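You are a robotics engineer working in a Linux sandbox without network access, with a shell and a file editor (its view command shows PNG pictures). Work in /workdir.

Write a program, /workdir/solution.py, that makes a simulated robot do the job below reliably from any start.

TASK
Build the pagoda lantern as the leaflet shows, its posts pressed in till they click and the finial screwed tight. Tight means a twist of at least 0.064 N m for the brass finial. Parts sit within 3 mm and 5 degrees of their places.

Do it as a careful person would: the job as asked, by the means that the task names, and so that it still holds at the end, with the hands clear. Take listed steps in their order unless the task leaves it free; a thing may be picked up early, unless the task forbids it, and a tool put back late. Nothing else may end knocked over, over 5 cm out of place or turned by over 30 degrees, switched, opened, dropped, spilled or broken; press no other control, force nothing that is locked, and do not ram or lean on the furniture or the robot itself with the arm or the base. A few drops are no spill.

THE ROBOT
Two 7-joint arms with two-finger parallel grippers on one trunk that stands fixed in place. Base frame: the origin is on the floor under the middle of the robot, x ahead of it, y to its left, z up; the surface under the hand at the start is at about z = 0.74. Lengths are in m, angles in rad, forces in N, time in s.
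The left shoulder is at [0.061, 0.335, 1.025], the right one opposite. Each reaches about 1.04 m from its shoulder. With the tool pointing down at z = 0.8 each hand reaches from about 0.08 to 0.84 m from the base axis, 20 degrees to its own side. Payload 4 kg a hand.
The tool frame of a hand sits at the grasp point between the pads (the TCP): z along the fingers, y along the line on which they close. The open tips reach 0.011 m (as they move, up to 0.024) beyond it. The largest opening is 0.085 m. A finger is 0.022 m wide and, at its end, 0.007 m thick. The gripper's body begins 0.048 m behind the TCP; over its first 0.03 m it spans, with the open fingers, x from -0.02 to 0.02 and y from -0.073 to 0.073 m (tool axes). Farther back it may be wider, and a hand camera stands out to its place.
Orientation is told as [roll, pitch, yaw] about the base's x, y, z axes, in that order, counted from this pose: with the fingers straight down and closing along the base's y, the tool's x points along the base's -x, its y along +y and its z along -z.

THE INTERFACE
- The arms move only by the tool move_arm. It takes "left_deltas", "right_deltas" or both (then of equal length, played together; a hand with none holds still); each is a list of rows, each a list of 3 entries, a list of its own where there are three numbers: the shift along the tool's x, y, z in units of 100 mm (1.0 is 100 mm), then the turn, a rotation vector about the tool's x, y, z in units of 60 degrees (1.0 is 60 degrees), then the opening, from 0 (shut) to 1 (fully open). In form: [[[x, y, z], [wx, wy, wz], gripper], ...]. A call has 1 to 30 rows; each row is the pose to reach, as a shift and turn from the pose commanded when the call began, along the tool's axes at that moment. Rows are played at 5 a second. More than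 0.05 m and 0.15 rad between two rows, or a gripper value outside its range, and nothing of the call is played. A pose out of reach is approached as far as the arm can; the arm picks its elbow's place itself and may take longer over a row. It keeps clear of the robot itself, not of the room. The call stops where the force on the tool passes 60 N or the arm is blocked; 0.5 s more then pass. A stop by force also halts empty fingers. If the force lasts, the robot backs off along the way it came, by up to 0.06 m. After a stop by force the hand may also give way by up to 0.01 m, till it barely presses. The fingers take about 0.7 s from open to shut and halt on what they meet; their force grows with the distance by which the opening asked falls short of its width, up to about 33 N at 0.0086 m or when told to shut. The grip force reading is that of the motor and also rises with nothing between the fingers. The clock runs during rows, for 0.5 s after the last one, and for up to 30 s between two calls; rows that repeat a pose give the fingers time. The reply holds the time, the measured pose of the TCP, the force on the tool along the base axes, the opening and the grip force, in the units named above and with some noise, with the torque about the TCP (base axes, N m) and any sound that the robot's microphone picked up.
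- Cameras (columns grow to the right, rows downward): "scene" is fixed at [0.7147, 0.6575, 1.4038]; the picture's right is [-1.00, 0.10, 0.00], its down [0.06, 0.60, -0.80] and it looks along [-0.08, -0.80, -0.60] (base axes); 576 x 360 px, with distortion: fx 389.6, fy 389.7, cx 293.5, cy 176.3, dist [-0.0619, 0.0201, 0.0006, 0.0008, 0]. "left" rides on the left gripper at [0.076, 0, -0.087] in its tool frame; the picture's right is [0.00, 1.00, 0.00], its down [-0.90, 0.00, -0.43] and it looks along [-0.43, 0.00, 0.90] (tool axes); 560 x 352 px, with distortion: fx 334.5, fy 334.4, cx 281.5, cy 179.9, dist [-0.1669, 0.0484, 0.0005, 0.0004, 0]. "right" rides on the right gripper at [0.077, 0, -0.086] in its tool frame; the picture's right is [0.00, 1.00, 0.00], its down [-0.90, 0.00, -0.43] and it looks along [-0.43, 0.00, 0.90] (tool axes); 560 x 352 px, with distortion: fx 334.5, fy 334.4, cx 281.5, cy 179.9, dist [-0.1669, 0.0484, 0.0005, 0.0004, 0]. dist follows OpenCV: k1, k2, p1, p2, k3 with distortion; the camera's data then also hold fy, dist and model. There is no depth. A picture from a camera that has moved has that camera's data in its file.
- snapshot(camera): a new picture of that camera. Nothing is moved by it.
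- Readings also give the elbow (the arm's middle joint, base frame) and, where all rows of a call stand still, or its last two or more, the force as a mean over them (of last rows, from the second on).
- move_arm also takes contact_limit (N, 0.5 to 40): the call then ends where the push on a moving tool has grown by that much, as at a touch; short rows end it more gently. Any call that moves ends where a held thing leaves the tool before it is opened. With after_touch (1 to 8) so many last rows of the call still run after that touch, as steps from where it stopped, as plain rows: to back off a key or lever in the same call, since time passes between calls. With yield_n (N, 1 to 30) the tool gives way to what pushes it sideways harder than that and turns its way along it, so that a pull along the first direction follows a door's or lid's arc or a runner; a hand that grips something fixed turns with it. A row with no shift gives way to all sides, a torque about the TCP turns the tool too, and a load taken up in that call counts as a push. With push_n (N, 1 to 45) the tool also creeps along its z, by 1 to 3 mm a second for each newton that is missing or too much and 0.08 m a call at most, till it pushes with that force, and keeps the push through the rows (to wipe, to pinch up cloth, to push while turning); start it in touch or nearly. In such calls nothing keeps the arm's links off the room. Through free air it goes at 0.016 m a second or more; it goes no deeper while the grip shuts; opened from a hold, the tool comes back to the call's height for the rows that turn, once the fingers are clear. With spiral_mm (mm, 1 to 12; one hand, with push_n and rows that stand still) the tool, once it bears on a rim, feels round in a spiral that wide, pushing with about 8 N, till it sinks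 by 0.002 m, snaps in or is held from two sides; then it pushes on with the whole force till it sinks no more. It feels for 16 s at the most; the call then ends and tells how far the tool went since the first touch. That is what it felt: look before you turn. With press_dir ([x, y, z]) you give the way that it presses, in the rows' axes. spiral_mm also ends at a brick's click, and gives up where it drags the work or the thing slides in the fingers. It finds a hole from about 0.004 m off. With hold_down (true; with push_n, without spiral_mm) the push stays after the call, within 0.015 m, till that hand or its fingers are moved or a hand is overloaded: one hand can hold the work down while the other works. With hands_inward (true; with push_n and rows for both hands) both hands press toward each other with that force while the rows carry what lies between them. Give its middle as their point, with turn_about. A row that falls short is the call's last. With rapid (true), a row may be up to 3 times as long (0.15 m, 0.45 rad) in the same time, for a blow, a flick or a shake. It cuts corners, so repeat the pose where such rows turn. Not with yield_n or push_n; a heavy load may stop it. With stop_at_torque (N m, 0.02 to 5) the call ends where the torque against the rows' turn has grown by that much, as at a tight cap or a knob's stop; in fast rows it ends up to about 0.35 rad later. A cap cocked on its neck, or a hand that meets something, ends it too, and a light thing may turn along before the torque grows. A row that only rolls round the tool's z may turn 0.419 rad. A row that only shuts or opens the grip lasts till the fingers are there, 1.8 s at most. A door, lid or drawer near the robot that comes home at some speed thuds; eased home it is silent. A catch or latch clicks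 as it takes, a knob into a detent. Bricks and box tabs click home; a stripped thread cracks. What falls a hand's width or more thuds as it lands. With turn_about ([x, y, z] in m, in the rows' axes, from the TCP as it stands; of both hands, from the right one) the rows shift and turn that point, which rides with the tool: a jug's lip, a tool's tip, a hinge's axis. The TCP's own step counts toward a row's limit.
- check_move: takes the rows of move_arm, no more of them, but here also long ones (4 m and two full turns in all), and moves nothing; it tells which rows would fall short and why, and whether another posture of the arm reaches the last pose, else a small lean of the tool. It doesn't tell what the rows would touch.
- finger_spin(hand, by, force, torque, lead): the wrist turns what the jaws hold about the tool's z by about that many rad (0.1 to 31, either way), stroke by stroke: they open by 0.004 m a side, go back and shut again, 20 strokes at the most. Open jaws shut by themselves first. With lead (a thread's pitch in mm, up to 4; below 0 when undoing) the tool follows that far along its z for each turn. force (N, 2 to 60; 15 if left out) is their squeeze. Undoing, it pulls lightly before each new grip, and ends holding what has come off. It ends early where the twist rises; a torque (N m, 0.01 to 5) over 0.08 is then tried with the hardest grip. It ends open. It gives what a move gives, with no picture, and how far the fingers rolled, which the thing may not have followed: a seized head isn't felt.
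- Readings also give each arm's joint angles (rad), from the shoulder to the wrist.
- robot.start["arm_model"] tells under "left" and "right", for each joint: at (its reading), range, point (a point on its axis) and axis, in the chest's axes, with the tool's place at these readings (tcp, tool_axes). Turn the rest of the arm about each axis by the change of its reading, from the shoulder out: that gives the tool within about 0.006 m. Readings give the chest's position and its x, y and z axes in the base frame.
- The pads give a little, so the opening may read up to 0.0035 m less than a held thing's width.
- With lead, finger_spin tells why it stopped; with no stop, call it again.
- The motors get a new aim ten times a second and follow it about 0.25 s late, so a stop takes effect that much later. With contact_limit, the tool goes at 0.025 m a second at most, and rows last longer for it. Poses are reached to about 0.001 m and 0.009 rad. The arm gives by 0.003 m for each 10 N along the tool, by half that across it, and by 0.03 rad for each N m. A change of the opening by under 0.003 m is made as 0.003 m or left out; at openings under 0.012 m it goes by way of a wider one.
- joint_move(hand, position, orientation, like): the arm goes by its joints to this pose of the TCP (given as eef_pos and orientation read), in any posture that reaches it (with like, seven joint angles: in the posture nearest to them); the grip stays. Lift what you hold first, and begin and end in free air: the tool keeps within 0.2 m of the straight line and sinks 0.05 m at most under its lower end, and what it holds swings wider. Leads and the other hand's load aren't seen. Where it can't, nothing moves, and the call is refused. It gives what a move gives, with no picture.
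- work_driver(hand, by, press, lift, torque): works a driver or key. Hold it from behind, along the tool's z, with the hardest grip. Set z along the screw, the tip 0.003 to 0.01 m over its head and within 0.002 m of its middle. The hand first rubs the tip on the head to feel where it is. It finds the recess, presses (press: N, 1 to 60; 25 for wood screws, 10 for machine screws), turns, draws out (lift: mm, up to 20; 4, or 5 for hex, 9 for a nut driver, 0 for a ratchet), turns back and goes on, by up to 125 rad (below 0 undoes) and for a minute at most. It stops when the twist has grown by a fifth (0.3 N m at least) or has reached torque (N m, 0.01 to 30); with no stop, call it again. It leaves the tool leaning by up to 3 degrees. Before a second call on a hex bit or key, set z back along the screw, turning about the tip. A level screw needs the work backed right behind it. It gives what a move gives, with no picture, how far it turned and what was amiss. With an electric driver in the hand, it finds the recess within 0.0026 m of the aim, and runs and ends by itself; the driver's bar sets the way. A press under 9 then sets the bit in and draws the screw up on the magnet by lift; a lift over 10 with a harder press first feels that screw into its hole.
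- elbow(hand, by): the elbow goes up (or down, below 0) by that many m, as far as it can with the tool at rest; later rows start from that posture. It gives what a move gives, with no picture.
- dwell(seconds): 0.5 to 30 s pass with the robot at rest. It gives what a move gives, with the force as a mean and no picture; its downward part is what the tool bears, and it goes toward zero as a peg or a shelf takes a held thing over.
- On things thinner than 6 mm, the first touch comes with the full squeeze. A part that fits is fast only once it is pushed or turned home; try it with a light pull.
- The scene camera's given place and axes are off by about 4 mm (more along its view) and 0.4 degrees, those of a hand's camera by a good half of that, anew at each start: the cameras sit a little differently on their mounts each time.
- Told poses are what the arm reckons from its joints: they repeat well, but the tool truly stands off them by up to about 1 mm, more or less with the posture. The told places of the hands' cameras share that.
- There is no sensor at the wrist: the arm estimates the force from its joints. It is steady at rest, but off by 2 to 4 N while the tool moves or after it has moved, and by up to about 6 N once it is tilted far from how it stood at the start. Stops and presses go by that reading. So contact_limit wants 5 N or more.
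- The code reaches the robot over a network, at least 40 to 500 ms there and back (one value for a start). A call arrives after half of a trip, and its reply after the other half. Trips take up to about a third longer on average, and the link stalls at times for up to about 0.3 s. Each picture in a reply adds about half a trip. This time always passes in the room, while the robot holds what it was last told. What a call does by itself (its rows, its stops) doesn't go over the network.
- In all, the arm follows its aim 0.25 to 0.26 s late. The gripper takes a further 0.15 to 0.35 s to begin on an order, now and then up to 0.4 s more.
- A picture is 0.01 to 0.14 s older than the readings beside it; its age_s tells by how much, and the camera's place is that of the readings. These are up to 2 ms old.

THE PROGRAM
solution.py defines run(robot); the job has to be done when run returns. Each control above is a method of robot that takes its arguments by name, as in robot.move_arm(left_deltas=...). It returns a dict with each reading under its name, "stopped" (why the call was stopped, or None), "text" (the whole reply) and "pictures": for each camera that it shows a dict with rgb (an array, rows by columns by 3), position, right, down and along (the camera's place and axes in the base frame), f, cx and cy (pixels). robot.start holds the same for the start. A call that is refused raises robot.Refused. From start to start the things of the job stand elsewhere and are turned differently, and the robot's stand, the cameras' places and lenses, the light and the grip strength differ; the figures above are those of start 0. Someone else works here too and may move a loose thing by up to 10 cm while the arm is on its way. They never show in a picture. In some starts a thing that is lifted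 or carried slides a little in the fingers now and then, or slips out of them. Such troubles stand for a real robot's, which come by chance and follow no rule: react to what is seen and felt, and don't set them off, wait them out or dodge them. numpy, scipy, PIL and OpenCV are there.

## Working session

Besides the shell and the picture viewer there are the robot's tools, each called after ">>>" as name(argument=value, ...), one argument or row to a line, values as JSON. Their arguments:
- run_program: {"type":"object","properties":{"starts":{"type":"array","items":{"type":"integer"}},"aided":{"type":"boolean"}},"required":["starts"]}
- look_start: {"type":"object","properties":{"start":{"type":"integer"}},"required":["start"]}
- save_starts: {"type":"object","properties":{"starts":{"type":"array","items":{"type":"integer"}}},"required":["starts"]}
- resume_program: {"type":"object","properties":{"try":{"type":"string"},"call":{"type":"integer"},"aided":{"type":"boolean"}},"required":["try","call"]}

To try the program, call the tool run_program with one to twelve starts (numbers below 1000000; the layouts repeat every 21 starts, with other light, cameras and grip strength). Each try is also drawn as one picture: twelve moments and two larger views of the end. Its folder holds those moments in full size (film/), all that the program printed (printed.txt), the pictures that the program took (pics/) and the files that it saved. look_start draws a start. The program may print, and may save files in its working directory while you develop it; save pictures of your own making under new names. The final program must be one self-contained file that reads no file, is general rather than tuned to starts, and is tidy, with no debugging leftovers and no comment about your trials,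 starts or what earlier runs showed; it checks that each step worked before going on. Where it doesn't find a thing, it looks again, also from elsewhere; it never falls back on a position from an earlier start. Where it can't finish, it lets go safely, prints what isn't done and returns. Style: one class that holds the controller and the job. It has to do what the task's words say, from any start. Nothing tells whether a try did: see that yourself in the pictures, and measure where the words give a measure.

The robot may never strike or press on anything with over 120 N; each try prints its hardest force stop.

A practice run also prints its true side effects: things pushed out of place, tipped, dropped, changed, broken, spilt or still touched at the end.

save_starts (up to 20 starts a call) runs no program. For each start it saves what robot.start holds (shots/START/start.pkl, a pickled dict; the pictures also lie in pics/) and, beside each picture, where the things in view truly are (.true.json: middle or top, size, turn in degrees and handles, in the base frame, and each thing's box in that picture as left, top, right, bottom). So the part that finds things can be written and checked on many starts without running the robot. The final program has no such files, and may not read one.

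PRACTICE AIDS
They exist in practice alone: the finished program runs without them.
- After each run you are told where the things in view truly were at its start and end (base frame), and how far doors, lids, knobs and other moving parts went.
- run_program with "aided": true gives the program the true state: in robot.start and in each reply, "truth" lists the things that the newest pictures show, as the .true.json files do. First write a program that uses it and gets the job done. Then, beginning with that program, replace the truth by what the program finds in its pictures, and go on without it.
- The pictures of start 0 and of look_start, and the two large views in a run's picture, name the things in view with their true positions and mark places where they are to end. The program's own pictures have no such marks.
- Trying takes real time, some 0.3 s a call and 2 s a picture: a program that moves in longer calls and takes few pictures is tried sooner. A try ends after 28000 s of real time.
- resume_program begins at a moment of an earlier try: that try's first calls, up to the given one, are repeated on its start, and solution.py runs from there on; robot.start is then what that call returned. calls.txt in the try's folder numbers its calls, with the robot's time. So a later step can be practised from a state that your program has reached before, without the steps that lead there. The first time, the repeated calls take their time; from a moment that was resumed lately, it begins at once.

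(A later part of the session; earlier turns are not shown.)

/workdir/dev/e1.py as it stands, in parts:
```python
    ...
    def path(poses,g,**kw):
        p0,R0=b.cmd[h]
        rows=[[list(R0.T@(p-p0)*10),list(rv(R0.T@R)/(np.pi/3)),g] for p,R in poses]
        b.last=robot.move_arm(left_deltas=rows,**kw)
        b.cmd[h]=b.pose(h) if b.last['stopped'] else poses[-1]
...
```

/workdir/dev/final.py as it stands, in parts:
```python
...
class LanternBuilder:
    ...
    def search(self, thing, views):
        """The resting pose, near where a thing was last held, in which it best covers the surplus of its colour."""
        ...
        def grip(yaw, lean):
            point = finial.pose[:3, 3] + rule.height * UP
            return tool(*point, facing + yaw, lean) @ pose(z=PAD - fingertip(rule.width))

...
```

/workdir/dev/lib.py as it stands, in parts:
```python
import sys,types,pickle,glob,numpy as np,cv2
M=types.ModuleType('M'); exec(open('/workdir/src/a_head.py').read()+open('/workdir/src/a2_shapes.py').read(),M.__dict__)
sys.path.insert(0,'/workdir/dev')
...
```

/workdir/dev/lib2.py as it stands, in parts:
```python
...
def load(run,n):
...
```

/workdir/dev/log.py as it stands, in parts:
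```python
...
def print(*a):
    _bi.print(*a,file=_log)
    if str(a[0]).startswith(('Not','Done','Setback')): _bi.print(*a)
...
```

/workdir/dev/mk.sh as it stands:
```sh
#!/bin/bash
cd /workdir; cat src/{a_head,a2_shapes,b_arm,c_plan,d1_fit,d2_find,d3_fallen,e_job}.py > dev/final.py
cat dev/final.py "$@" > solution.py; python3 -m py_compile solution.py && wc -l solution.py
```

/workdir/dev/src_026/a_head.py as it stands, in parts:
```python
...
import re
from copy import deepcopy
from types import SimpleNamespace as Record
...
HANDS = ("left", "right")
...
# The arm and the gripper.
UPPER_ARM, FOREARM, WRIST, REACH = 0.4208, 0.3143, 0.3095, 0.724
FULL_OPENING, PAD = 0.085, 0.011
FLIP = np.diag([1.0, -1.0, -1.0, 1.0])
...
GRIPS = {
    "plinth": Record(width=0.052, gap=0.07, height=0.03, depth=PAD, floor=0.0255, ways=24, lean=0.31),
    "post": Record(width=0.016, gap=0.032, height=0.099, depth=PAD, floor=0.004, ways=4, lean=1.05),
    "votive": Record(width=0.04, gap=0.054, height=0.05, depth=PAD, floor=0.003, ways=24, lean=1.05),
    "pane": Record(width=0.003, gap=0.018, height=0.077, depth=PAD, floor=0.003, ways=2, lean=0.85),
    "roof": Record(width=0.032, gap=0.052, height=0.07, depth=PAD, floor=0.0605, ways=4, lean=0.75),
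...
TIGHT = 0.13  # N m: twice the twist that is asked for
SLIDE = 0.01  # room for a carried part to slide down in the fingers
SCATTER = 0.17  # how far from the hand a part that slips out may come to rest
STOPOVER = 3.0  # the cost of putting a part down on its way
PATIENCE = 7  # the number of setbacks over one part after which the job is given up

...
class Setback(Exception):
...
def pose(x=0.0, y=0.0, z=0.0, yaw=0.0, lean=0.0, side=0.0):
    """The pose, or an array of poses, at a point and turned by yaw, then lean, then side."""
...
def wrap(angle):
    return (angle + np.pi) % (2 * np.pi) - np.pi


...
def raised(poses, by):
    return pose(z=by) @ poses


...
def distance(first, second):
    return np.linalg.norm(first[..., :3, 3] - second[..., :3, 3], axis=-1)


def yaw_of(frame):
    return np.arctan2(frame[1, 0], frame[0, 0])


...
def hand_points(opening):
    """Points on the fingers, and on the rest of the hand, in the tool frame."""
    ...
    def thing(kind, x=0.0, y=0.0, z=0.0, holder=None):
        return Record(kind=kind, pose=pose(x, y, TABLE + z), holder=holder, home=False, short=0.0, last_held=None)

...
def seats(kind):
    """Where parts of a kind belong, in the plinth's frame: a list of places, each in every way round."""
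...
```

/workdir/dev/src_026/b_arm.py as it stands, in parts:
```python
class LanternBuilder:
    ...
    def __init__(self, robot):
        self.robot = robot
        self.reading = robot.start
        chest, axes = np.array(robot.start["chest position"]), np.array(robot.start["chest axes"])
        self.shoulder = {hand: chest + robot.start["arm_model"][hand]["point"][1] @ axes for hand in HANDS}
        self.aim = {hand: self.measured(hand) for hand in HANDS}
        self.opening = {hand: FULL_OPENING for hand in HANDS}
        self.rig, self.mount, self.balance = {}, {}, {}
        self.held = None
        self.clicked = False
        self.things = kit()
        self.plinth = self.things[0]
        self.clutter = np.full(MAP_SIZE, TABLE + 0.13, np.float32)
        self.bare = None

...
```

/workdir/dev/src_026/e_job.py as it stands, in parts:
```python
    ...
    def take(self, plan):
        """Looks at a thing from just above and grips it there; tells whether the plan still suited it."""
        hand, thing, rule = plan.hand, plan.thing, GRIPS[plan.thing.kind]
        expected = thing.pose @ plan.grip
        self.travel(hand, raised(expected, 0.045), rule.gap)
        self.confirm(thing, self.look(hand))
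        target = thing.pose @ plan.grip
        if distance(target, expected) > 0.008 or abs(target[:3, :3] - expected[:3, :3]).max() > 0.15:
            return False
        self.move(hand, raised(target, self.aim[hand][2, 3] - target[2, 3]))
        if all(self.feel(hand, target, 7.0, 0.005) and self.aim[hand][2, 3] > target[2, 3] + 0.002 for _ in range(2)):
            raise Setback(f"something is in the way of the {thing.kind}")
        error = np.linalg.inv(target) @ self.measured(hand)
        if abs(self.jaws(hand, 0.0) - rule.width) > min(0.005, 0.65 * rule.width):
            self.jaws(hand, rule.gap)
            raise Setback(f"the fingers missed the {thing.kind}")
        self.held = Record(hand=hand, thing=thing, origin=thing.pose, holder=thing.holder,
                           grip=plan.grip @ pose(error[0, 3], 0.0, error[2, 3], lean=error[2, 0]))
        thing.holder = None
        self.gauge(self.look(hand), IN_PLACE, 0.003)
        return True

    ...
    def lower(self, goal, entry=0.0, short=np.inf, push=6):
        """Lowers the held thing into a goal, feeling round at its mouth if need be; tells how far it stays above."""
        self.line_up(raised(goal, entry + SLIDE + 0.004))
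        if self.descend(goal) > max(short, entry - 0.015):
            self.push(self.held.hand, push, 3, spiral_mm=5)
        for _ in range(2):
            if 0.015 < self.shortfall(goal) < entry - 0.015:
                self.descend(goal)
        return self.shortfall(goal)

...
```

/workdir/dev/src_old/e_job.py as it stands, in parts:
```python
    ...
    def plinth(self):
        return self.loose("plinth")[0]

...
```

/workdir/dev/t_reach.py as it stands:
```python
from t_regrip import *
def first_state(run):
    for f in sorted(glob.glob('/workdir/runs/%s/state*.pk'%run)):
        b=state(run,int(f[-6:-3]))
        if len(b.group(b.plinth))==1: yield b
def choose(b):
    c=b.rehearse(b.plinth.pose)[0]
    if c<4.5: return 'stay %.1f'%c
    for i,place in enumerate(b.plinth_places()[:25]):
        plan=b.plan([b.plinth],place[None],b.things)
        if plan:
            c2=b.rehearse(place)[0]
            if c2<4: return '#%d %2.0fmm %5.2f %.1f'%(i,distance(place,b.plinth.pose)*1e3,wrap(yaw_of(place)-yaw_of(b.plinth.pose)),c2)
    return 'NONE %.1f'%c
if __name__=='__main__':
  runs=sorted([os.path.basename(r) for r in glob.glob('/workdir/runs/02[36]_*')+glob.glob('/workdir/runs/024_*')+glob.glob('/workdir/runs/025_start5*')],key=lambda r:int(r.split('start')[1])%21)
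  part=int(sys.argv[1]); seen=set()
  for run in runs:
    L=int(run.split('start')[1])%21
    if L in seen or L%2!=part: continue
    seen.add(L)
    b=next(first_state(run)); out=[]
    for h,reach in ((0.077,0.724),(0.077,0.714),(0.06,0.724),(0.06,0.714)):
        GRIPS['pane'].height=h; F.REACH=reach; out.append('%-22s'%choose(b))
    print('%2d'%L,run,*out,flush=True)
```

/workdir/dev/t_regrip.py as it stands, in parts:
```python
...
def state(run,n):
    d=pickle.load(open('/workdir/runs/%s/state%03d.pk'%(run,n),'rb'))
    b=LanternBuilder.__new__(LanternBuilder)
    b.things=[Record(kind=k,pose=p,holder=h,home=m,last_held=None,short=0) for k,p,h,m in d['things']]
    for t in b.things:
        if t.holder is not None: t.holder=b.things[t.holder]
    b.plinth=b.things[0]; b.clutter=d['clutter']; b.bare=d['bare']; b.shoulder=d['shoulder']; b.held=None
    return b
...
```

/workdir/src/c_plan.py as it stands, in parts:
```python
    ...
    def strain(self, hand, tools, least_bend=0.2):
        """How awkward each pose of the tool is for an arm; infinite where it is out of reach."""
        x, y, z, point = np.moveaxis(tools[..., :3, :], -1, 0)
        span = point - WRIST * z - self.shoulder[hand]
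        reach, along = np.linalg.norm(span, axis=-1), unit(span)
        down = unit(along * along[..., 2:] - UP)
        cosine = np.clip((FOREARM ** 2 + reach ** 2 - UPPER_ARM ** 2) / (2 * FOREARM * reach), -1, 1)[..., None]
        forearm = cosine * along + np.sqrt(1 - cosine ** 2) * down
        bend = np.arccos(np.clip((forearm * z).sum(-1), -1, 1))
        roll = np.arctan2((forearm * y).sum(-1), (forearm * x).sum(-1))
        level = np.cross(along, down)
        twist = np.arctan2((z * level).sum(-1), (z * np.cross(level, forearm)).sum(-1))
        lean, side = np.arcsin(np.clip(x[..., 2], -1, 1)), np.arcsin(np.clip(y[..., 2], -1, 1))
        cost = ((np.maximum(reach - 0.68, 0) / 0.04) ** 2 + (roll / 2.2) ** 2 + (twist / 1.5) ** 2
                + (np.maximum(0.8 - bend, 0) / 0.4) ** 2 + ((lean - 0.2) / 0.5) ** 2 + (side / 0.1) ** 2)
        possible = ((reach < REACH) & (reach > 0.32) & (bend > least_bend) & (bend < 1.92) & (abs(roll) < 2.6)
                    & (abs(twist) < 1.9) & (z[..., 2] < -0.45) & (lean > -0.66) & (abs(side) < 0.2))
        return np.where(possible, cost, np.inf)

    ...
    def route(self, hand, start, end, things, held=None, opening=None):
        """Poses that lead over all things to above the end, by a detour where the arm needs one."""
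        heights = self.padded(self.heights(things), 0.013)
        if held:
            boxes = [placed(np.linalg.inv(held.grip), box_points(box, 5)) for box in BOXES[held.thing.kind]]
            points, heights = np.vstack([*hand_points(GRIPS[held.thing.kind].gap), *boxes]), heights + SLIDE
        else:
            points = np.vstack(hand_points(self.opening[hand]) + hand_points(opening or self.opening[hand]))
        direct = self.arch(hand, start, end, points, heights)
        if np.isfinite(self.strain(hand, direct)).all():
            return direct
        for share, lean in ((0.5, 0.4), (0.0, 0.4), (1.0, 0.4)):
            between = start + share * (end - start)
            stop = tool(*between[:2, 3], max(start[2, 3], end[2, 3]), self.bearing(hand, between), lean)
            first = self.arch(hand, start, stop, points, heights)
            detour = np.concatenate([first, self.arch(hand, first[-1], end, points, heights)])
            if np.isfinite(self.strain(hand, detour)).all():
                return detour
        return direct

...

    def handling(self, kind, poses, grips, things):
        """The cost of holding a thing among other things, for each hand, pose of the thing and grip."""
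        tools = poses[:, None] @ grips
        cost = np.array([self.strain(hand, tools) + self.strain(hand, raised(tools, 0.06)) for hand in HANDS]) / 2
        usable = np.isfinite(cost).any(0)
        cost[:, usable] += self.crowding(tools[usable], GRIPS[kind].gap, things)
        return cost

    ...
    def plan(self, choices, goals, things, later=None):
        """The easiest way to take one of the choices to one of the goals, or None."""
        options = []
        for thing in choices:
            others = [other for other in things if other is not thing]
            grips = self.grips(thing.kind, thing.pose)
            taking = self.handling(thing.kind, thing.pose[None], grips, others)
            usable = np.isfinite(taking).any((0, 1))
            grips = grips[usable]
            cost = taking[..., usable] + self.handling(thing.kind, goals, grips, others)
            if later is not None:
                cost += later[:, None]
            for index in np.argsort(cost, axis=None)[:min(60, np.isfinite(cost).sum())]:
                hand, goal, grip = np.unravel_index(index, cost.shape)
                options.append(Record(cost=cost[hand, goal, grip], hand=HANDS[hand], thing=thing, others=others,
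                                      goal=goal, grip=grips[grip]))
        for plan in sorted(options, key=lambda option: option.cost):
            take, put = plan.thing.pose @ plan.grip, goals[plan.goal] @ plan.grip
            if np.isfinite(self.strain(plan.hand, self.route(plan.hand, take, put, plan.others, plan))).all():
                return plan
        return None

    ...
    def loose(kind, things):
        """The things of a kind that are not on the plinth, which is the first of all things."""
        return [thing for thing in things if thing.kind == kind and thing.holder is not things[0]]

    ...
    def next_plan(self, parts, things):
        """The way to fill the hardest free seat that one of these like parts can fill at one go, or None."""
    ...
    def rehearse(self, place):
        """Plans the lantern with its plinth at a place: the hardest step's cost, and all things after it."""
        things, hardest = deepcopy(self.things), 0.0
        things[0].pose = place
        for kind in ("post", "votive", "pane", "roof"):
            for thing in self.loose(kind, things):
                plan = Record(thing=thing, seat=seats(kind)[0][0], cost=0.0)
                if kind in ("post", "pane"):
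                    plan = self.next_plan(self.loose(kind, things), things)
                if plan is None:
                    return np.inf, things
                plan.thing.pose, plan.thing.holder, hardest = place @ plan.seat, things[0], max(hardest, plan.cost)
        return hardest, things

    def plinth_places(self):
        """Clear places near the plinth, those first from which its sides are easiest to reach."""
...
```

```bash
cd /workdir; python3 - <<'EOF'
import pickle
d=pickle.load(open('shots/0/start.pkl','rb')); print(d['arm_model']['left']['range'])
def sub(p,*pairs):
    s=open(p).read()
    for a,b in pairs:
        assert a in s,(p,a)
        s=s.replace(a,b)
    open(p,'w').write(s)
sub('src/a_head.py',
 ("0.3095, 0.724\n","0.3095, 0.731\n"),
 ("SLIDE = 0.01  # room for a carried part to slide down in the fingers\n",
  "SLIDE = 0.01  # room for a carried part to slide down in the fingers\nDEEPER = 0.017  # how much deeper, and so more safely, a pane is held where there is room\nSPARE_REACH = 0.007  # reach that a rehearsal leaves unused\n"))
sub('src/b_arm.py',("        self.held = None\n        self.clicked","        self.reach = REACH\n        self.held = None\n        self.clicked"))
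sub('src/c_plan.py',
 ("        cost = ((np.maximum(reach - 0.68, 0) / 0.04) ** 2 + (roll / 2.2) ** 2 + (twist / 1.5) ** 2\n                + (np.maximum(0.8 - bend, 0) / 0.4) ** 2 + ((lean - 0.2) / 0.5) ** 2 + (side / 0.1) ** 2)\n",
  "        cost = ((np.maximum(reach - 0.68, 0) / 0.04) ** 2 + (np.maximum(reach - 0.722, 0) / 0.002) ** 2\n                + (roll / 2.2) ** 2 + (twist / 1.5) ** 2 + (np.maximum(0.8 - bend, 0) / 0.4) ** 2\n                + ((lean - 0.2) / 0.5) ** 2 + (side / 0.1) ** 2)\n"),
 ("(reach < REACH)","(reach < self.reach)"),
 ("heights + SLIDE\n","heights\n            heights = heights + held.slide\n"),
 ("            points, heights = np.vstack([*hand_points(GRIPS[held.thing.kind].gap), *boxes]), heights\n            heights = heights + held.slide\n",
  "            points, heights = np.vstack([*hand_points(GRIPS[held.thing.kind].gap), *boxes]), heights + held.slide\n"),
 ('''        tools = poses[:, None] @ grips
        cost = np.array([self.strain(hand, tools) + self.strain(hand, raised(tools, 0.06)) for hand in HANDS]) / 2
''','''        tools, lift = poses[:, None] @ grips, 0.13 if kind == "pane" else 0.06
        cost = np.array([self.strain(hand, tools) + self.strain(hand, raised(tools, lift)) for hand in HANDS]) / 2
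'''),
 ('''        for thing in choices:
            others = [other for other in things if other is not thing]
            grips = self.grips(thing.kind, thing.pose)
''','''        for thing, deeper in [(thing, 0.0) for thing in choices] + [(t, DEEPER) for t in choices if t.kind == "pane"]:
            others = [other for other in things if other is not thing]
            grips = raised(self.grips(thing.kind, thing.pose), -deeper)
'''),
 ("            cost = taking[..., usable] + self.handling(thing.kind, goals, grips, others)\n",
  "            cost = taking[..., usable] + self.handling(thing.kind, goals, grips, others) - 2.5 * deeper / DEEPER\n"),
 ("goal=goal, grip=grips[grip]))","goal=goal, grip=grips[grip], slide=SLIDE + deeper))"),
 ('''        things, hardest = deepcopy(self.things), 0.0
        things[0].pose = place
''','''        planner = copy(self)
        things, hardest, planner.reach = deepcopy(self.things), 0.0, REACH - SPARE_REACH
        things[0].pose = place
'''),
 ("plan = self.next_plan(self.loose(kind, things), things)","plan = planner.next_plan(self.loose(kind, things), things)"))
sub('src/a_head.py',("from copy import deepcopy","from copy import copy, deepcopy"))
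sub('src/e_job.py',
 ("origin=thing.pose, holder=thing.holder,\n","origin=thing.pose, holder=thing.holder, slide=plan.slide,\n"),
 ("entry + SLIDE + 0.004","entry + self.held.slide + 0.004"))
EOF
dev/mk.sh dev/log.py; cd dev; sed -i 's/b.held=None$/b.held=None; b.reach=REACH/' t_regrip.py; cat > t_reach2.py <<'EOF'
from t_reach import *
runs=sorted([os.path.basename(r) for r in glob.glob('/workdir/runs/02[036]_*')+glob.glob('/workdir/runs/024_*')+glob.glob('/workdir/runs/025_start5*')],key=lambda r:int(r.split('start')[1])%21)
def detail(b,place):
    things=deepcopy(b.things); things[0].pose=place; out=[]
    for kind in ('post','votive','pane'):
        for t in b.loose(kind,things):
            plan=Record(thing=t,seat=seats(kind)[0][0]) if kind=='votive' else b.next_plan(b.loose(kind,things),things)
            if plan is None: return out+['FAIL']
            if kind=='pane':
                take,put=plan.thing.pose@plan.grip,place@plan.seat@plan.grip
                r=b.route(plan.hand,take,put,plan.others,plan)
                out.append('%s%s %.1f/%.3f'%(plan.hand[0],'D' if plan.slide>.02 else 's',plan.cost,np.linalg.norm(r[:,:3,3]-WRIST*r[:,:3,2]-b.shoulder[plan.hand],axis=1).max()))
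            plan.thing.pose,plan.thing.holder=place@plan.seat,things[0]
    return out
for run in runs[int(sys.argv[1])::2]:
    if len(sys.argv)>2 and str(int(run.split('start')[1])%21) not in sys.argv[2:]: continue
    b=next(first_state(run)); t0=time.time(); c=b.rehearse(b.plinth.pose)[0]; place=b.plinth.pose; s='stay %.1f'%c
    if c>=4.5:
        s='NONE'
        for i,p in enumerate(b.plinth_places()[:25]):
            if b.plan([b.plinth],p[None],b.things) and (c2:=b.rehearse(p)[0])<4:
                place=p; s='#%d %2.0fmm %5.2f %.1f'%(i,distance(p,b.plinth.pose)*1e3,wrap(yaw_of(p)-yaw_of(b.plinth.pose)),c2); break
    print('%2d'%(int(run.split('start')[1])%21),run[4:],'%-20s'%s,'%2.0fs'%(time.time()-t0),*detail(b,place),flush=True)
EOF
(python3 t_reach2.py 0 > /tmp/r0.txt & python3 t_reach2.py 1 > /tmp/r1.txt; wait); sort -n /tmp/r0.txt /tmp/r1.txt
```

```text
[[-3.05433, 3.05433], [-2.19911, 2.19911], [-3.05433, 3.05433], [0.03491, 2.53073], [-3.05433, 3.05433], [-2.04204, 2.04204], [-3.05433, 3.05433]]
1472 solution.py
 0 start42 stay 3.0              1s rs 3.0/0.716 lD 0.0/0.719 lD -2.2/0.689 ls 2.1/0.668
 0 start63 stay 3.0              1s rs 3.0/0.717 lD 0.1/0.719 lD -2.2/0.689 ls 1.1/0.668
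 1 start1 stay 0.2              1s lD -0.7/0.724 lD -1.1/0.644 lD -1.2/0.700 lD -2.3/0.650
 1 start43 stay 0.2              1s lD -0.7/0.724 lD -1.1/0.644 lD -1.2/0.700 lD -2.3/0.650
 1 start64 stay 0.1              1s lD -0.7/0.723 lD -1.1/0.643 lD -1.2/0.699 lD -2.3/0.649
 2 start2 stay 2.5              1s lD 2.4/0.730 lD 0.2/0.725 lD -2.2/0.687 lD -2.3/0.691
 2 start44 stay 2.5              1s ls 2.5/0.716 lD 0.3/0.727 lD -1.2/0.690 lD -2.3/0.693
 2 start65 stay 2.5              1s ls 2.5/0.715 lD 0.3/0.727 lD -1.2/0.689 lD -2.3/0.693
 3 start3 stay 0.2              1s lD -0.8/0.720 lD -1.1/0.637 lD -1.3/0.689 lD -2.3/0.645
 3 start45 stay 0.2              1s lD -0.8/0.720 lD -1.1/0.637 lD -1.3/0.689 lD -2.3/0.644
 3 start66 stay 0.2              1s lD -0.8/0.720 lD -1.1/0.637 lD -1.3/0.689 lD -2.3/0.645
 4 start4 #4  0mm  0.45 2.7     8s ls 2.7/0.724 ls 2.0/0.711 lD -0.1/0.689 lD -1.2/0.688
 4 start46 #6 15mm  0.45 2.7    11s ls 2.0/0.717 ls 1.9/0.709 lD -0.1/0.706 lD -1.1/0.683
 5 start47 stay 4.2              1s ls 4.2/0.720 lD 1.7/0.727 lD -1.0/0.712 lD -2.1/0.715
 5 start5 stay 4.2              1s ls 4.2/0.721 ls 1.5/0.704 lD -0.2/0.693 lD -2.1/0.716
 6 start48 stay 0.3              1s lD -0.9/0.701 lD -1.0/0.612 lD -1.4/0.652 lD -2.4/0.624
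 7 start49 stay 1.9              1s lD 1.9/0.724 lD -0.9/0.722 lD -2.2/0.668 lD -2.4/0.675
 7 start7 stay 3.1              1s lD 2.0/0.724 lD -0.9/0.722 lD -2.2/0.668 lD -2.4/0.675
 8 start50 #0  0mm -0.30 1.3     3s rs 1.3/0.718 rs 0.7/0.685 ls 0.7/0.704 lD -0.9/0.723
 8 start8 #0  0mm -0.30 1.3     3s rs 1.3/0.719 rs 0.7/0.686 ls 0.7/0.704 lD -0.8/0.724
 9 start51 stay 0.2              1s lD 0.2/0.703 lD -1.1/0.629 lD -1.3/0.677 lD -2.4/0.638
 9 start9 stay 0.2              1s lD -0.8/0.713 lD -1.1/0.628 lD -1.3/0.675 lD -2.4/0.637
10 start10 stay 0.5              1s rD 0.1/0.712 lD -0.3/0.700 lD -0.3/0.699 lD -1.5/0.707
10 start52 stay 0.5              1s rD 0.1/0.711 lD -0.0/0.689 lD -0.2/0.701 lD -1.3/0.700
11 start11 stay 1.0              1s lD 0.6/0.728 lD -1.1/0.657 lD -1.2/0.709 lD -2.3/0.665
11 start53 stay 1.0              1s lD 0.5/0.727 lD -1.1/0.656 lD -1.2/0.708 lD -2.3/0.664
12 start12 stay 1.1              1s ls 1.1/0.718 lD -0.8/0.727 lD -2.2/0.669 lD -2.4/0.675
12 start54 stay 1.1              1s ls 1.1/0.718 lD -0.8/0.727 lD -2.2/0.670 lD -2.4/0.675
13 start13 stay 0.2              1s rD -1.0/0.670 rD -1.4/0.688 rD -0.8/0.697 lD -2.3/0.690
13 start55 stay 0.2              1s rD -1.0/0.665 rD -1.4/0.683 rD -1.0/0.691 lD -2.3/0.690
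14 start14 #0 15mm  0.45 1.8     3s ls 1.8/0.708 ls 1.0/0.713 lD -0.3/0.694 lD -1.8/0.713
14 start35 #0 15mm  0.45 1.8     3s ls 1.8/0.706 ls 1.0/0.711 lD -0.3/0.690 lD -1.3/0.692
14 start56 #0 15mm  0.45 2.8     3s lD 1.9/0.727 ls 1.0/0.713 lD -0.2/0.693 lD -1.3/0.694
15 start15 stay 0.5              1s lD 0.5/0.724 lD -1.1/0.651 lD -1.3/0.701 lD -2.4/0.659
15 start36 stay 1.3              1s lD 0.5/0.724 lD -1.1/0.652 lD -1.2/0.702 lD -2.4/0.660
15 start57 stay 1.4              1s lD 0.6/0.727 lD -1.1/0.655 lD -1.2/0.705 lD -2.4/0.663
16 start16 stay 0.1              1s rD -0.5/0.724 rD -1.1/0.683 lD -1.1/0.699 lD -2.2/0.704
16 start37 stay 0.2              1s rD -0.5/0.725 rD -1.1/0.683 lD -1.1/0.700 lD -2.2/0.705
16 start58 stay 0.2              1s rD -0.7/0.718 lD -1.1/0.700 rD -2.1/0.678 lD -2.2/0.705
17 start17 stay 1.3              1s rs 1.3/0.722 lD -0.3/0.729 lD -1.2/0.674 lD -2.3/0.680
17 start38 stay 1.4              1s rs 1.4/0.710 lD -0.6/0.729 lD -1.2/0.673 lD -2.3/0.680
17 start59 stay 1.4              1s rs 1.4/0.710 lD -0.1/0.705 lD -1.2/0.675 lD -2.3/0.682
18 start18 stay 0.5              1s rD 0.1/0.683 lD 0.2/0.724 lD -2.2/0.679 lD -2.2/0.680
18 start39 stay 0.5              1s rD 0.2/0.687 lD 0.3/0.725 lD -2.2/0.679 lD -2.2/0.680
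18 start60 stay 0.3              1s rD 0.1/0.682 lD 0.3/0.726 lD -2.2/0.681 lD -2.2/0.682
19 start19 #2 44mm  0.45 0.3     5s lD 0.2/0.723 lD -1.4/0.693 lD -0.4/0.638 lD -2.2/0.659
19 start40 #2 30mm  0.45 1.0     5s ls 1.0/0.717 lD -0.3/0.702 lD -0.4/0.647 lD -1.4/0.703
19 start61 #0 30mm  0.45 0.9     3s lD 0.3/0.726 lD -0.3/0.694 lD -0.4/0.640 lD -2.2/0.661
```

```bash
cd /workdir; python3 - <<'EOF'
def sub(p,*pairs):
    s=open(p).read()
    for a,b in pairs:
        assert a in s,(p,a)
        s=s.replace(a,b)
    open(p,'w').write(s)
sub('src/c_plan.py',
 ('''    def handling(self, kind, poses, grips, things):
        """The cost of holding a thing among other things, for each hand, pose of the thing and grip."""
        tools, lift = poses[:, None] @ grips, 0.13 if kind == "pane" else 0.06
''','''    def handling(self, kind, poses, grips, things, deeper=0.0):
        """The cost of holding a thing among others and lifting it off, for each hand, pose of the thing and grip."""
        tools, lift = poses[:, None] @ grips, 0.132 + deeper if kind == "pane" else 0.06
'''),
 ('''        options = []
        for thing, deeper in [(thing, 0.0) for thing in choices] + [(t, DEEPER) for t in choices if t.kind == "pane"]:
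''','''        options, panes = [], [thing for thing in choices if thing.kind == "pane"]
        for thing, deeper in [(thing, 0.0) for thing in choices] + [(pane, DEEPER) for pane in panes]:
'''),
 ("thing.pose[None], grips, others)\n","thing.pose[None], grips, others, deeper)\n"),
 ("self.handling(thing.kind, goals, grips, others) - 2.5 * deeper / DEEPER\n","self.handling(thing.kind, goals, grips, others, deeper) - 3 * deeper / DEEPER\n"))
EOF
dev/mk.sh dev/log.py; cd dev; (python3 t_reach2.py 0 > /tmp/r0.txt & python3 t_reach2.py 1 > /tmp/r1.txt; wait); sort -n /tmp/r0.txt /tmp/r1.txt | awk '!s[$1]++ || $1==4 || $1==14 || $1==5'; cd ..; grep -n "" runs/026_start65/log.txt | awk -F: '{t=$2+0; if (t>560 && t<626) print}' | cut -c1-200 | cut -d: -f2-
```

```text
1472 solution.py
 0 start42 stay 3.0              1s rs 3.0/0.716 lD -0.3/0.719 lD -2.6/0.689 ls 2.1/0.668
 1 start1 stay 0.1              1s lD -0.2/0.709 lD -1.6/0.644 lD -1.6/0.700 lD -2.8/0.650
 2 start2 stay 2.5              1s ls 2.5/0.713 ls 0.6/0.701 lD -1.7/0.687 lD -2.8/0.691
 3 start3 stay 0.2              1s lD -1.1/0.720 lD -1.6/0.637 lD -1.8/0.689 lD -2.8/0.645
 4 start4 #6 15mm  0.45 2.6    11s ls 2.0/0.716 ls 2.0/0.709 lD -0.6/0.684 lD -1.6/0.683
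 4 start46 #6 15mm  0.45 2.7    12s ls 2.0/0.717 ls 2.0/0.709 lD -0.6/0.684 lD -1.6/0.683
 5 start47 stay 4.2              1s ls 4.2/0.720 ls 2.5/0.704 lD -1.4/0.712 lD -2.4/0.715
 5 start5 stay 4.2              1s ls 4.2/0.721 ls 1.5/0.704 lD -0.6/0.693 lD -2.4/0.716
 6 start48 stay 0.3              1s lD -1.4/0.701 lD -1.5/0.612 lD -1.9/0.652 lD -2.9/0.624
 7 start49 stay 3.1              2s ls 2.5/0.724 lD -1.2/0.722 lD -2.7/0.668 lD -2.9/0.675
 8 start50 #0  0mm -0.30 1.3     3s rs 1.3/0.718 rs 0.7/0.685 ls 0.7/0.704 lD -0.6/0.723
 9 start51 stay 0.2              2s lD -0.2/0.703 lD -1.6/0.629 lD -1.8/0.677 lD -2.9/0.638
10 start10 stay 0.5              2s rD -0.2/0.712 lD -0.7/0.700 lD -0.8/0.669 lD -1.8/0.707
11 start11 stay 1.1              2s ls 1.1/0.716 lD -1.6/0.709 lD -1.6/0.657 lD -2.8/0.665
12 start12 stay 1.1              1s ls 1.1/0.718 lD -0.6/0.702 lD -1.7/0.669 lD -2.9/0.675
13 start13 stay 0.2              1s rD -1.4/0.670 rD -1.8/0.688 rD -1.1/0.697 lD -2.8/0.690
14 start14 #0 15mm  0.45 1.8     3s ls 1.8/0.708 ls 1.0/0.713 lD -0.7/0.694 lD -2.2/0.713
14 start35 #0 15mm  0.45 1.8     3s ls 1.8/0.706 ls 1.0/0.711 lD -0.7/0.690 lD -1.8/0.692
14 start56 #0 15mm  0.45 2.8     3s ls 2.8/0.708 ls 1.0/0.713 lD -0.7/0.693 lD -1.7/0.694
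15 start15 stay 1.3              1s lD 1.0/0.724 lD -1.6/0.651 lD -1.7/0.701 lD -2.9/0.659
16 start16 stay 0.1              1s rD -0.2/0.712 rD -1.5/0.683 lD -1.6/0.699 lD -2.6/0.704
17 start17 stay 1.5              1s rD 1.5/0.722 lD -0.5/0.704 lD -1.7/0.674 lD -2.8/0.680
18 start18 stay 0.5              2s rD -0.3/0.683 rs 0.5/0.676 lD -1.7/0.679 lD -2.7/0.680
19 start19 #2 44mm  0.45 0.3     6s lD 0.3/0.723 lD -1.8/0.693 lD -0.9/0.638 lD -2.7/0.659
 566.5   fit v66 finial q 0.83 d [-0.6  0.9 -0. ] err [ 0.7 -0.1 -0.7] tilt 82
 572.2   fit v67 finial q 0.54 d [ 0.6  1.7 -0. ] err [1.6 2.2 0.2] tilt 83
 572.2 take finial right True cost 9.5 [0.62, -0.315, 0.769, 1.592, -0.57, -0.0] op 0.0269 cpu 53
 585.0 descend short 4.1 off [0.6 0.4]
 585.0 lower finial short 4.1 [0.763, -0.296, 0.77, -0.795, 0.894, 0.008]
 588.3 put_aside finial -> True [ 0.772 -0.308  0.74 ] up 1.00
 591.4   fit v68 finial q 1.00 d [ 1.8 -1.4  0. ] err [ 1.8 -0.4  0. ] tilt 0
 597.2   fit v69 finial q 0.59 d [-0.4 -0.4  0. ] err [ 1.2 -0.8 -0.2] tilt 0
 597.2 take finial right True cost 0.0 [0.772, -0.309, 0.77, 0.076, 0.2, 0.0] op 0.0269 cpu 54
 602.3   fit v70 finial q 0.84 d [1.1 0.4 2.1] err [ 1.6 -0.2  1.4] tilt 1
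 602.3   fit v70 plinth q 0.92 d [ 0.  -0.1  0. ] err [ 2.  -0.5  0.5] tilt 0
 602.3   fit v70 roof q 0.93 d [-0.  0. -0.] err [ 1.  -0.5 -0.5] tilt 0
 606.6 descend short 2.2 off [ 0.8 -0.2]
 623.9 call move_arm ['the right tool went since the first touch: [0.0042, 0.0036, 0.0002]']
 623.9 push 8 F [-5.8, 0.8, 6.5]
 623.9 lower finial short 2.5 [0.66, -0.019, 0.975, 0.437, 0.208, 0.005]
 625.6   fit v71 finial q 0.49 d [-1.3 -0.6 -1.5] err [ 1.  -0.6 -0.2] tilt 1
 625.6   fit v71 plinth q 0.70 d [-4.  -8.6  0. ] err [ -5.  -11.1   0.5] tilt 0
 625.6   fit v71 roof q 0.70 d [-0.  0. -0.] err [ -5.1  -3.1 -18.5] tilt 1
```

```bash
cd /workdir; python3 - <<'EOF'
import glob,re
for f in sorted(glob.glob('runs/02[0356]_*/log.txt')):
    L=open(f).read().split('\n')
    for i,l in enumerate(L):
        if 'fit' in l and ' roof ' in l and i>1 and ' finial ' in L[i-2] and ' plinth ' in L[i-1] and 'descend' in L[i+1]:
            g=re.search(r'q (\S+) d \[(.*?)\] err \[(.*?)\]',L[i-2]); p=re.search(r'q (\S+) d \[(.*?)\] err \[(.*?)\]',L[i-1]); r=re.search(r'q (\S+) d \[(.*?)\] err \[(.*?)\]',l)
            if not g: continue
            e=[float(x) for x in g[3].split()]; er=[float(x) for x in r[3].split()]
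            print(f[5:16],'finial q',g[1],'dz %5s'%g[2].split()[2],'errz %5.1f'%e[2],'plinth q',p[1],'d',p[2],'| lat err %.1f %.1f'%(e[0]-er[0],e[1]-er[1]),L[i+1][15:27],'SPIRAL' if 'first touch' in L[i+2] else '')
EOF
```

```text
020_start1/ finial q 0.88 dz   1.8 errz   1.3 plinth q 0.94 d -0.1  0.4  0.  | lat err 0.5 -0.8 short 1.3 of 
020_start10 finial q 0.79 dz   1.5 errz   1.8 plinth q 0.95 d 0.  0.5 0.  | lat err 0.6 -0.7 short 1.8 of 
020_start11 finial q 0.83 dz   1.3 errz   1.5 plinth q 0.95 d  1.  -1.2  0.  | lat err 0.4 -0.4 short 1.2 of 
020_start12 finial q 0.87 dz  -1.2 errz  -0.3 plinth q 0.90 d  0.5 -0.3  0.  | lat err -0.3 -0.7 short -0.1 o 
020_start13 finial q 0.81 dz   1.4 errz   1.2 plinth q 0.91 d -1.4  0.3  0.  | lat err -0.2 -0.9 short 1.4 of 
020_start2/ finial q 0.66 dz  -0.1 errz   0.3 plinth q 0.89 d -0.   0.1 -0.  | lat err -0.5 0.6 short -0.1 o 
020_start3/ finial q 0.81 dz  -0.5 errz   0.3 plinth q 0.93 d  0.3 -0.2  0.  | lat err -1.0 0.7 short 0.3 of 
020_start4/ finial q 0.94 dz   1.7 errz   1.6 plinth q 0.91 d 0. 0. 0. | lat err 0.7 -0.4 short 1.8 of 
020_start5/ finial q 0.89 dz  -0.1 errz  -0.0 plinth q 0.94 d -1.8  0.1  0.  | lat err -1.2 -0.3 short 0.2 of 
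020_start7/ finial q 0.85 dz   0.2 errz   0.1 plinth q 0.95 d 0.6 0.5 0.  | lat err -0.6 -0.2 short 0.9 of 
020_start9/ finial q 0.78 dz   1.4 errz   1.2 plinth q 0.90 d  0.2 -1.9  0.  | lat err 0.7 -0.2 short 1.4 of 
023_start14 finial q 0.94 dz   0.6 errz   0.8 plinth q 0.88 d -0.7 -0.3  0.  | lat err -0.5 -0.8 short 0.7 of 
023_start15 finial q 0.82 dz    0. errz   0.6 plinth q 0.91 d  0.4 -0.2  0.  | lat err 0.0 -0.3 short 0.6 of 
023_start16 finial q 0.87 dz  -0.2 errz  -0.4 plinth q 0.94 d  0.2  1.  -0.  | lat err -0.1 0.4 short -0.1 o 
023_start17 finial q 0.91 dz   1.1 errz   1.5 plinth q 0.94 d  1.4 -0.8 -0.  | lat err 0.8 0.0 short 1.5 of 
023_start18 finial q 0.74 dz  -1.1 errz  -0.9 plinth q 0.91 d 0.  0.2 0.  | lat err -1.5 0.3 short -0.9 o 
023_start19 finial q 0.91 dz   0.8 errz   1.0 plinth q 0.94 d  1.7 -0.6  0.  | lat err -0.1 -0.3 short 1.6 of 
023_start35 finial q 0.96 dz  -0.7 errz   0.1 plinth q 0.93 d 0.5 1.2 0.  | lat err -0.2 -0.7 short -0.0 o 
023_start36 finial q 0.90 dz   -1. errz  -0.8 plinth q 0.95 d -0.6  1.5  0.  | lat err -1.1 0.4 short -0.5 o 
023_start37 finial q 0.96 dz   0.1 errz  -0.2 plinth q 0.92 d -0.5 -0.   0.  | lat err -0.3 -0.4 short 0.5 of 
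023_start38 finial q 0.78 dz   1.1 errz   0.9 plinth q 0.93 d -0.  -1.3  0.  | lat err 0.4 -1.1 short 1.6 of 
023_start39 finial q 0.87 dz   1.4 errz   1.9 plinth q 0.90 d  0.1 -0.2 -0.  | lat err 0.9 0.7 short 1.5 of 
023_start40 finial q 0.82 dz  -0.5 errz  -0.7 plinth q 0.96 d -0.3 -0.2  0.  | lat err -0.5 -0.3 short -0.1 o 
025_start50 finial q 0.98 dz   0.5 errz   1.5 plinth q 0.95 d  1.7 -0.3  0.  | lat err 0.9 -0.1 short 1.8 of 
026_start55 finial q 0.87 dz  -1.5 errz  -1.4 plinth q 0.94 d  0.9 -0.1  0.  | lat err -0.6 0.8 short -0.4 o 
026_start57 finial q 0.95 dz  -0.2 errz  -0.1 plinth q 0.94 d  0.1 -0.8  0.  | lat err -0.2 0.1 short -0.2 o 
026_start58 finial q 0.85 dz  -1.3 errz  -1.2 plinth q 0.90 d -0.  -0.1  0.  | lat err -1.2 -0.2 short -0.4 o 
026_start59 finial q 0.78 dz   0.5 errz  -0.8 plinth q 0.94 d 0.2 0.1 0.  | lat err -0.6 -0.5 short -0.1 o 
026_start60 finial q 0.89 dz   0.9 errz   1.3 plinth q 0.92 d  0.6 -0.4  0.  | lat err 1.0 0.7 short 1.6 of 
026_start61 finial q 0.91 dz  -1.2 errz  -0.9 plinth q 0.94 d -1.7  0.3  0.  | lat err -0.9 0.9 short -0.6 o 
026_start63 finial q 0.88 dz  -0.6 errz   0.1 plinth q 0.93 d  0.3 -0.5  0.  | lat err -0.9 0.5 short 0.0 of 
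026_start64 finial q 0.75 dz  -0.9 errz  -0.9 plinth q 0.91 d 0.4 0.2 0.  | lat err -1.6 -0.5 short -0.3 o 
026_start65 finial q 0.84 dz   2.1 errz   1.4 plinth q 0.92 d  0.  -0.1  0.  | lat err 0.6 0.3 short 2.2 of SPIRAL
026_start65 finial q 0.49 dz  -1.5 errz  -0.2 plinth q 0.70 d -4.  -8.6  0.  | lat err 6.1 2.5 short 11.3 o SPIRAL
026_start66 finial q 0.76 dz  -1.3 errz  -0.1 plinth q 0.90 d  0.2 -0.2  0.  | lat err -1.2 0.1 short -0.4 o 
```

```bash
cd /workdir; ls; ls src dev; wc -l src/*; cat dev/mk.sh
```

```text
__pycache__
dev
pics
runs
sheet.py
shots
solution.py
src
start0
view
dev:
a2_param.py
base.py
cam.py
col.pkl
collect.py
collect2.py
crop.py
drops.py
e1.py
final.py
fit1.py
geo_finial.json
geo_pane.json
geo_pane_block.json
geo_plinth.json
geo_post.json
geo_post_block.json
geo_roof.json
geo_votive.json
idx.py
lib.py
lib2.py
lint.py
log.py
mk.sh
mont.py
ortho.py
slip.py
slip2.py
src_023
src_026
src_old
t_cal.py
t_col.py
t_col2.py
t_dbg.py
t_find.py
t_geo.py
t_hang.py
t_job.py
t_loc.py
t_loc2.py
t_ov.py
t_plan.py
t_reach.py
t_reach2.py
t_regrip.py
t_search.py
t_show.py
t_slides.py
t_votive.py
truthworld.py
vmont.py

src:
a2_shapes.py
a_head.py
b_arm.py
c_plan.py
d1_fit.py
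d2_find.py
d3_fallen.py
e_job.py
  130 src/a2_shapes.py
  212 src/a_head.py
  138 src/b_arm.py
  253 src/c_plan.py
  118 src/d1_fit.py
  155 src/d2_find.py
   77 src/d3_fallen.py
  320 src/e_job.py
 1403 total
#!/bin/bash
cd /workdir; cat src/{a_head,a2_shapes,b_arm,c_plan,d1_fit,d2_find,d3_fallen,e_job}.py > dev/final.py
cat dev/final.py "$@" > solution.py; python3 -m py_compile solution.py && wc -l solution.py
```

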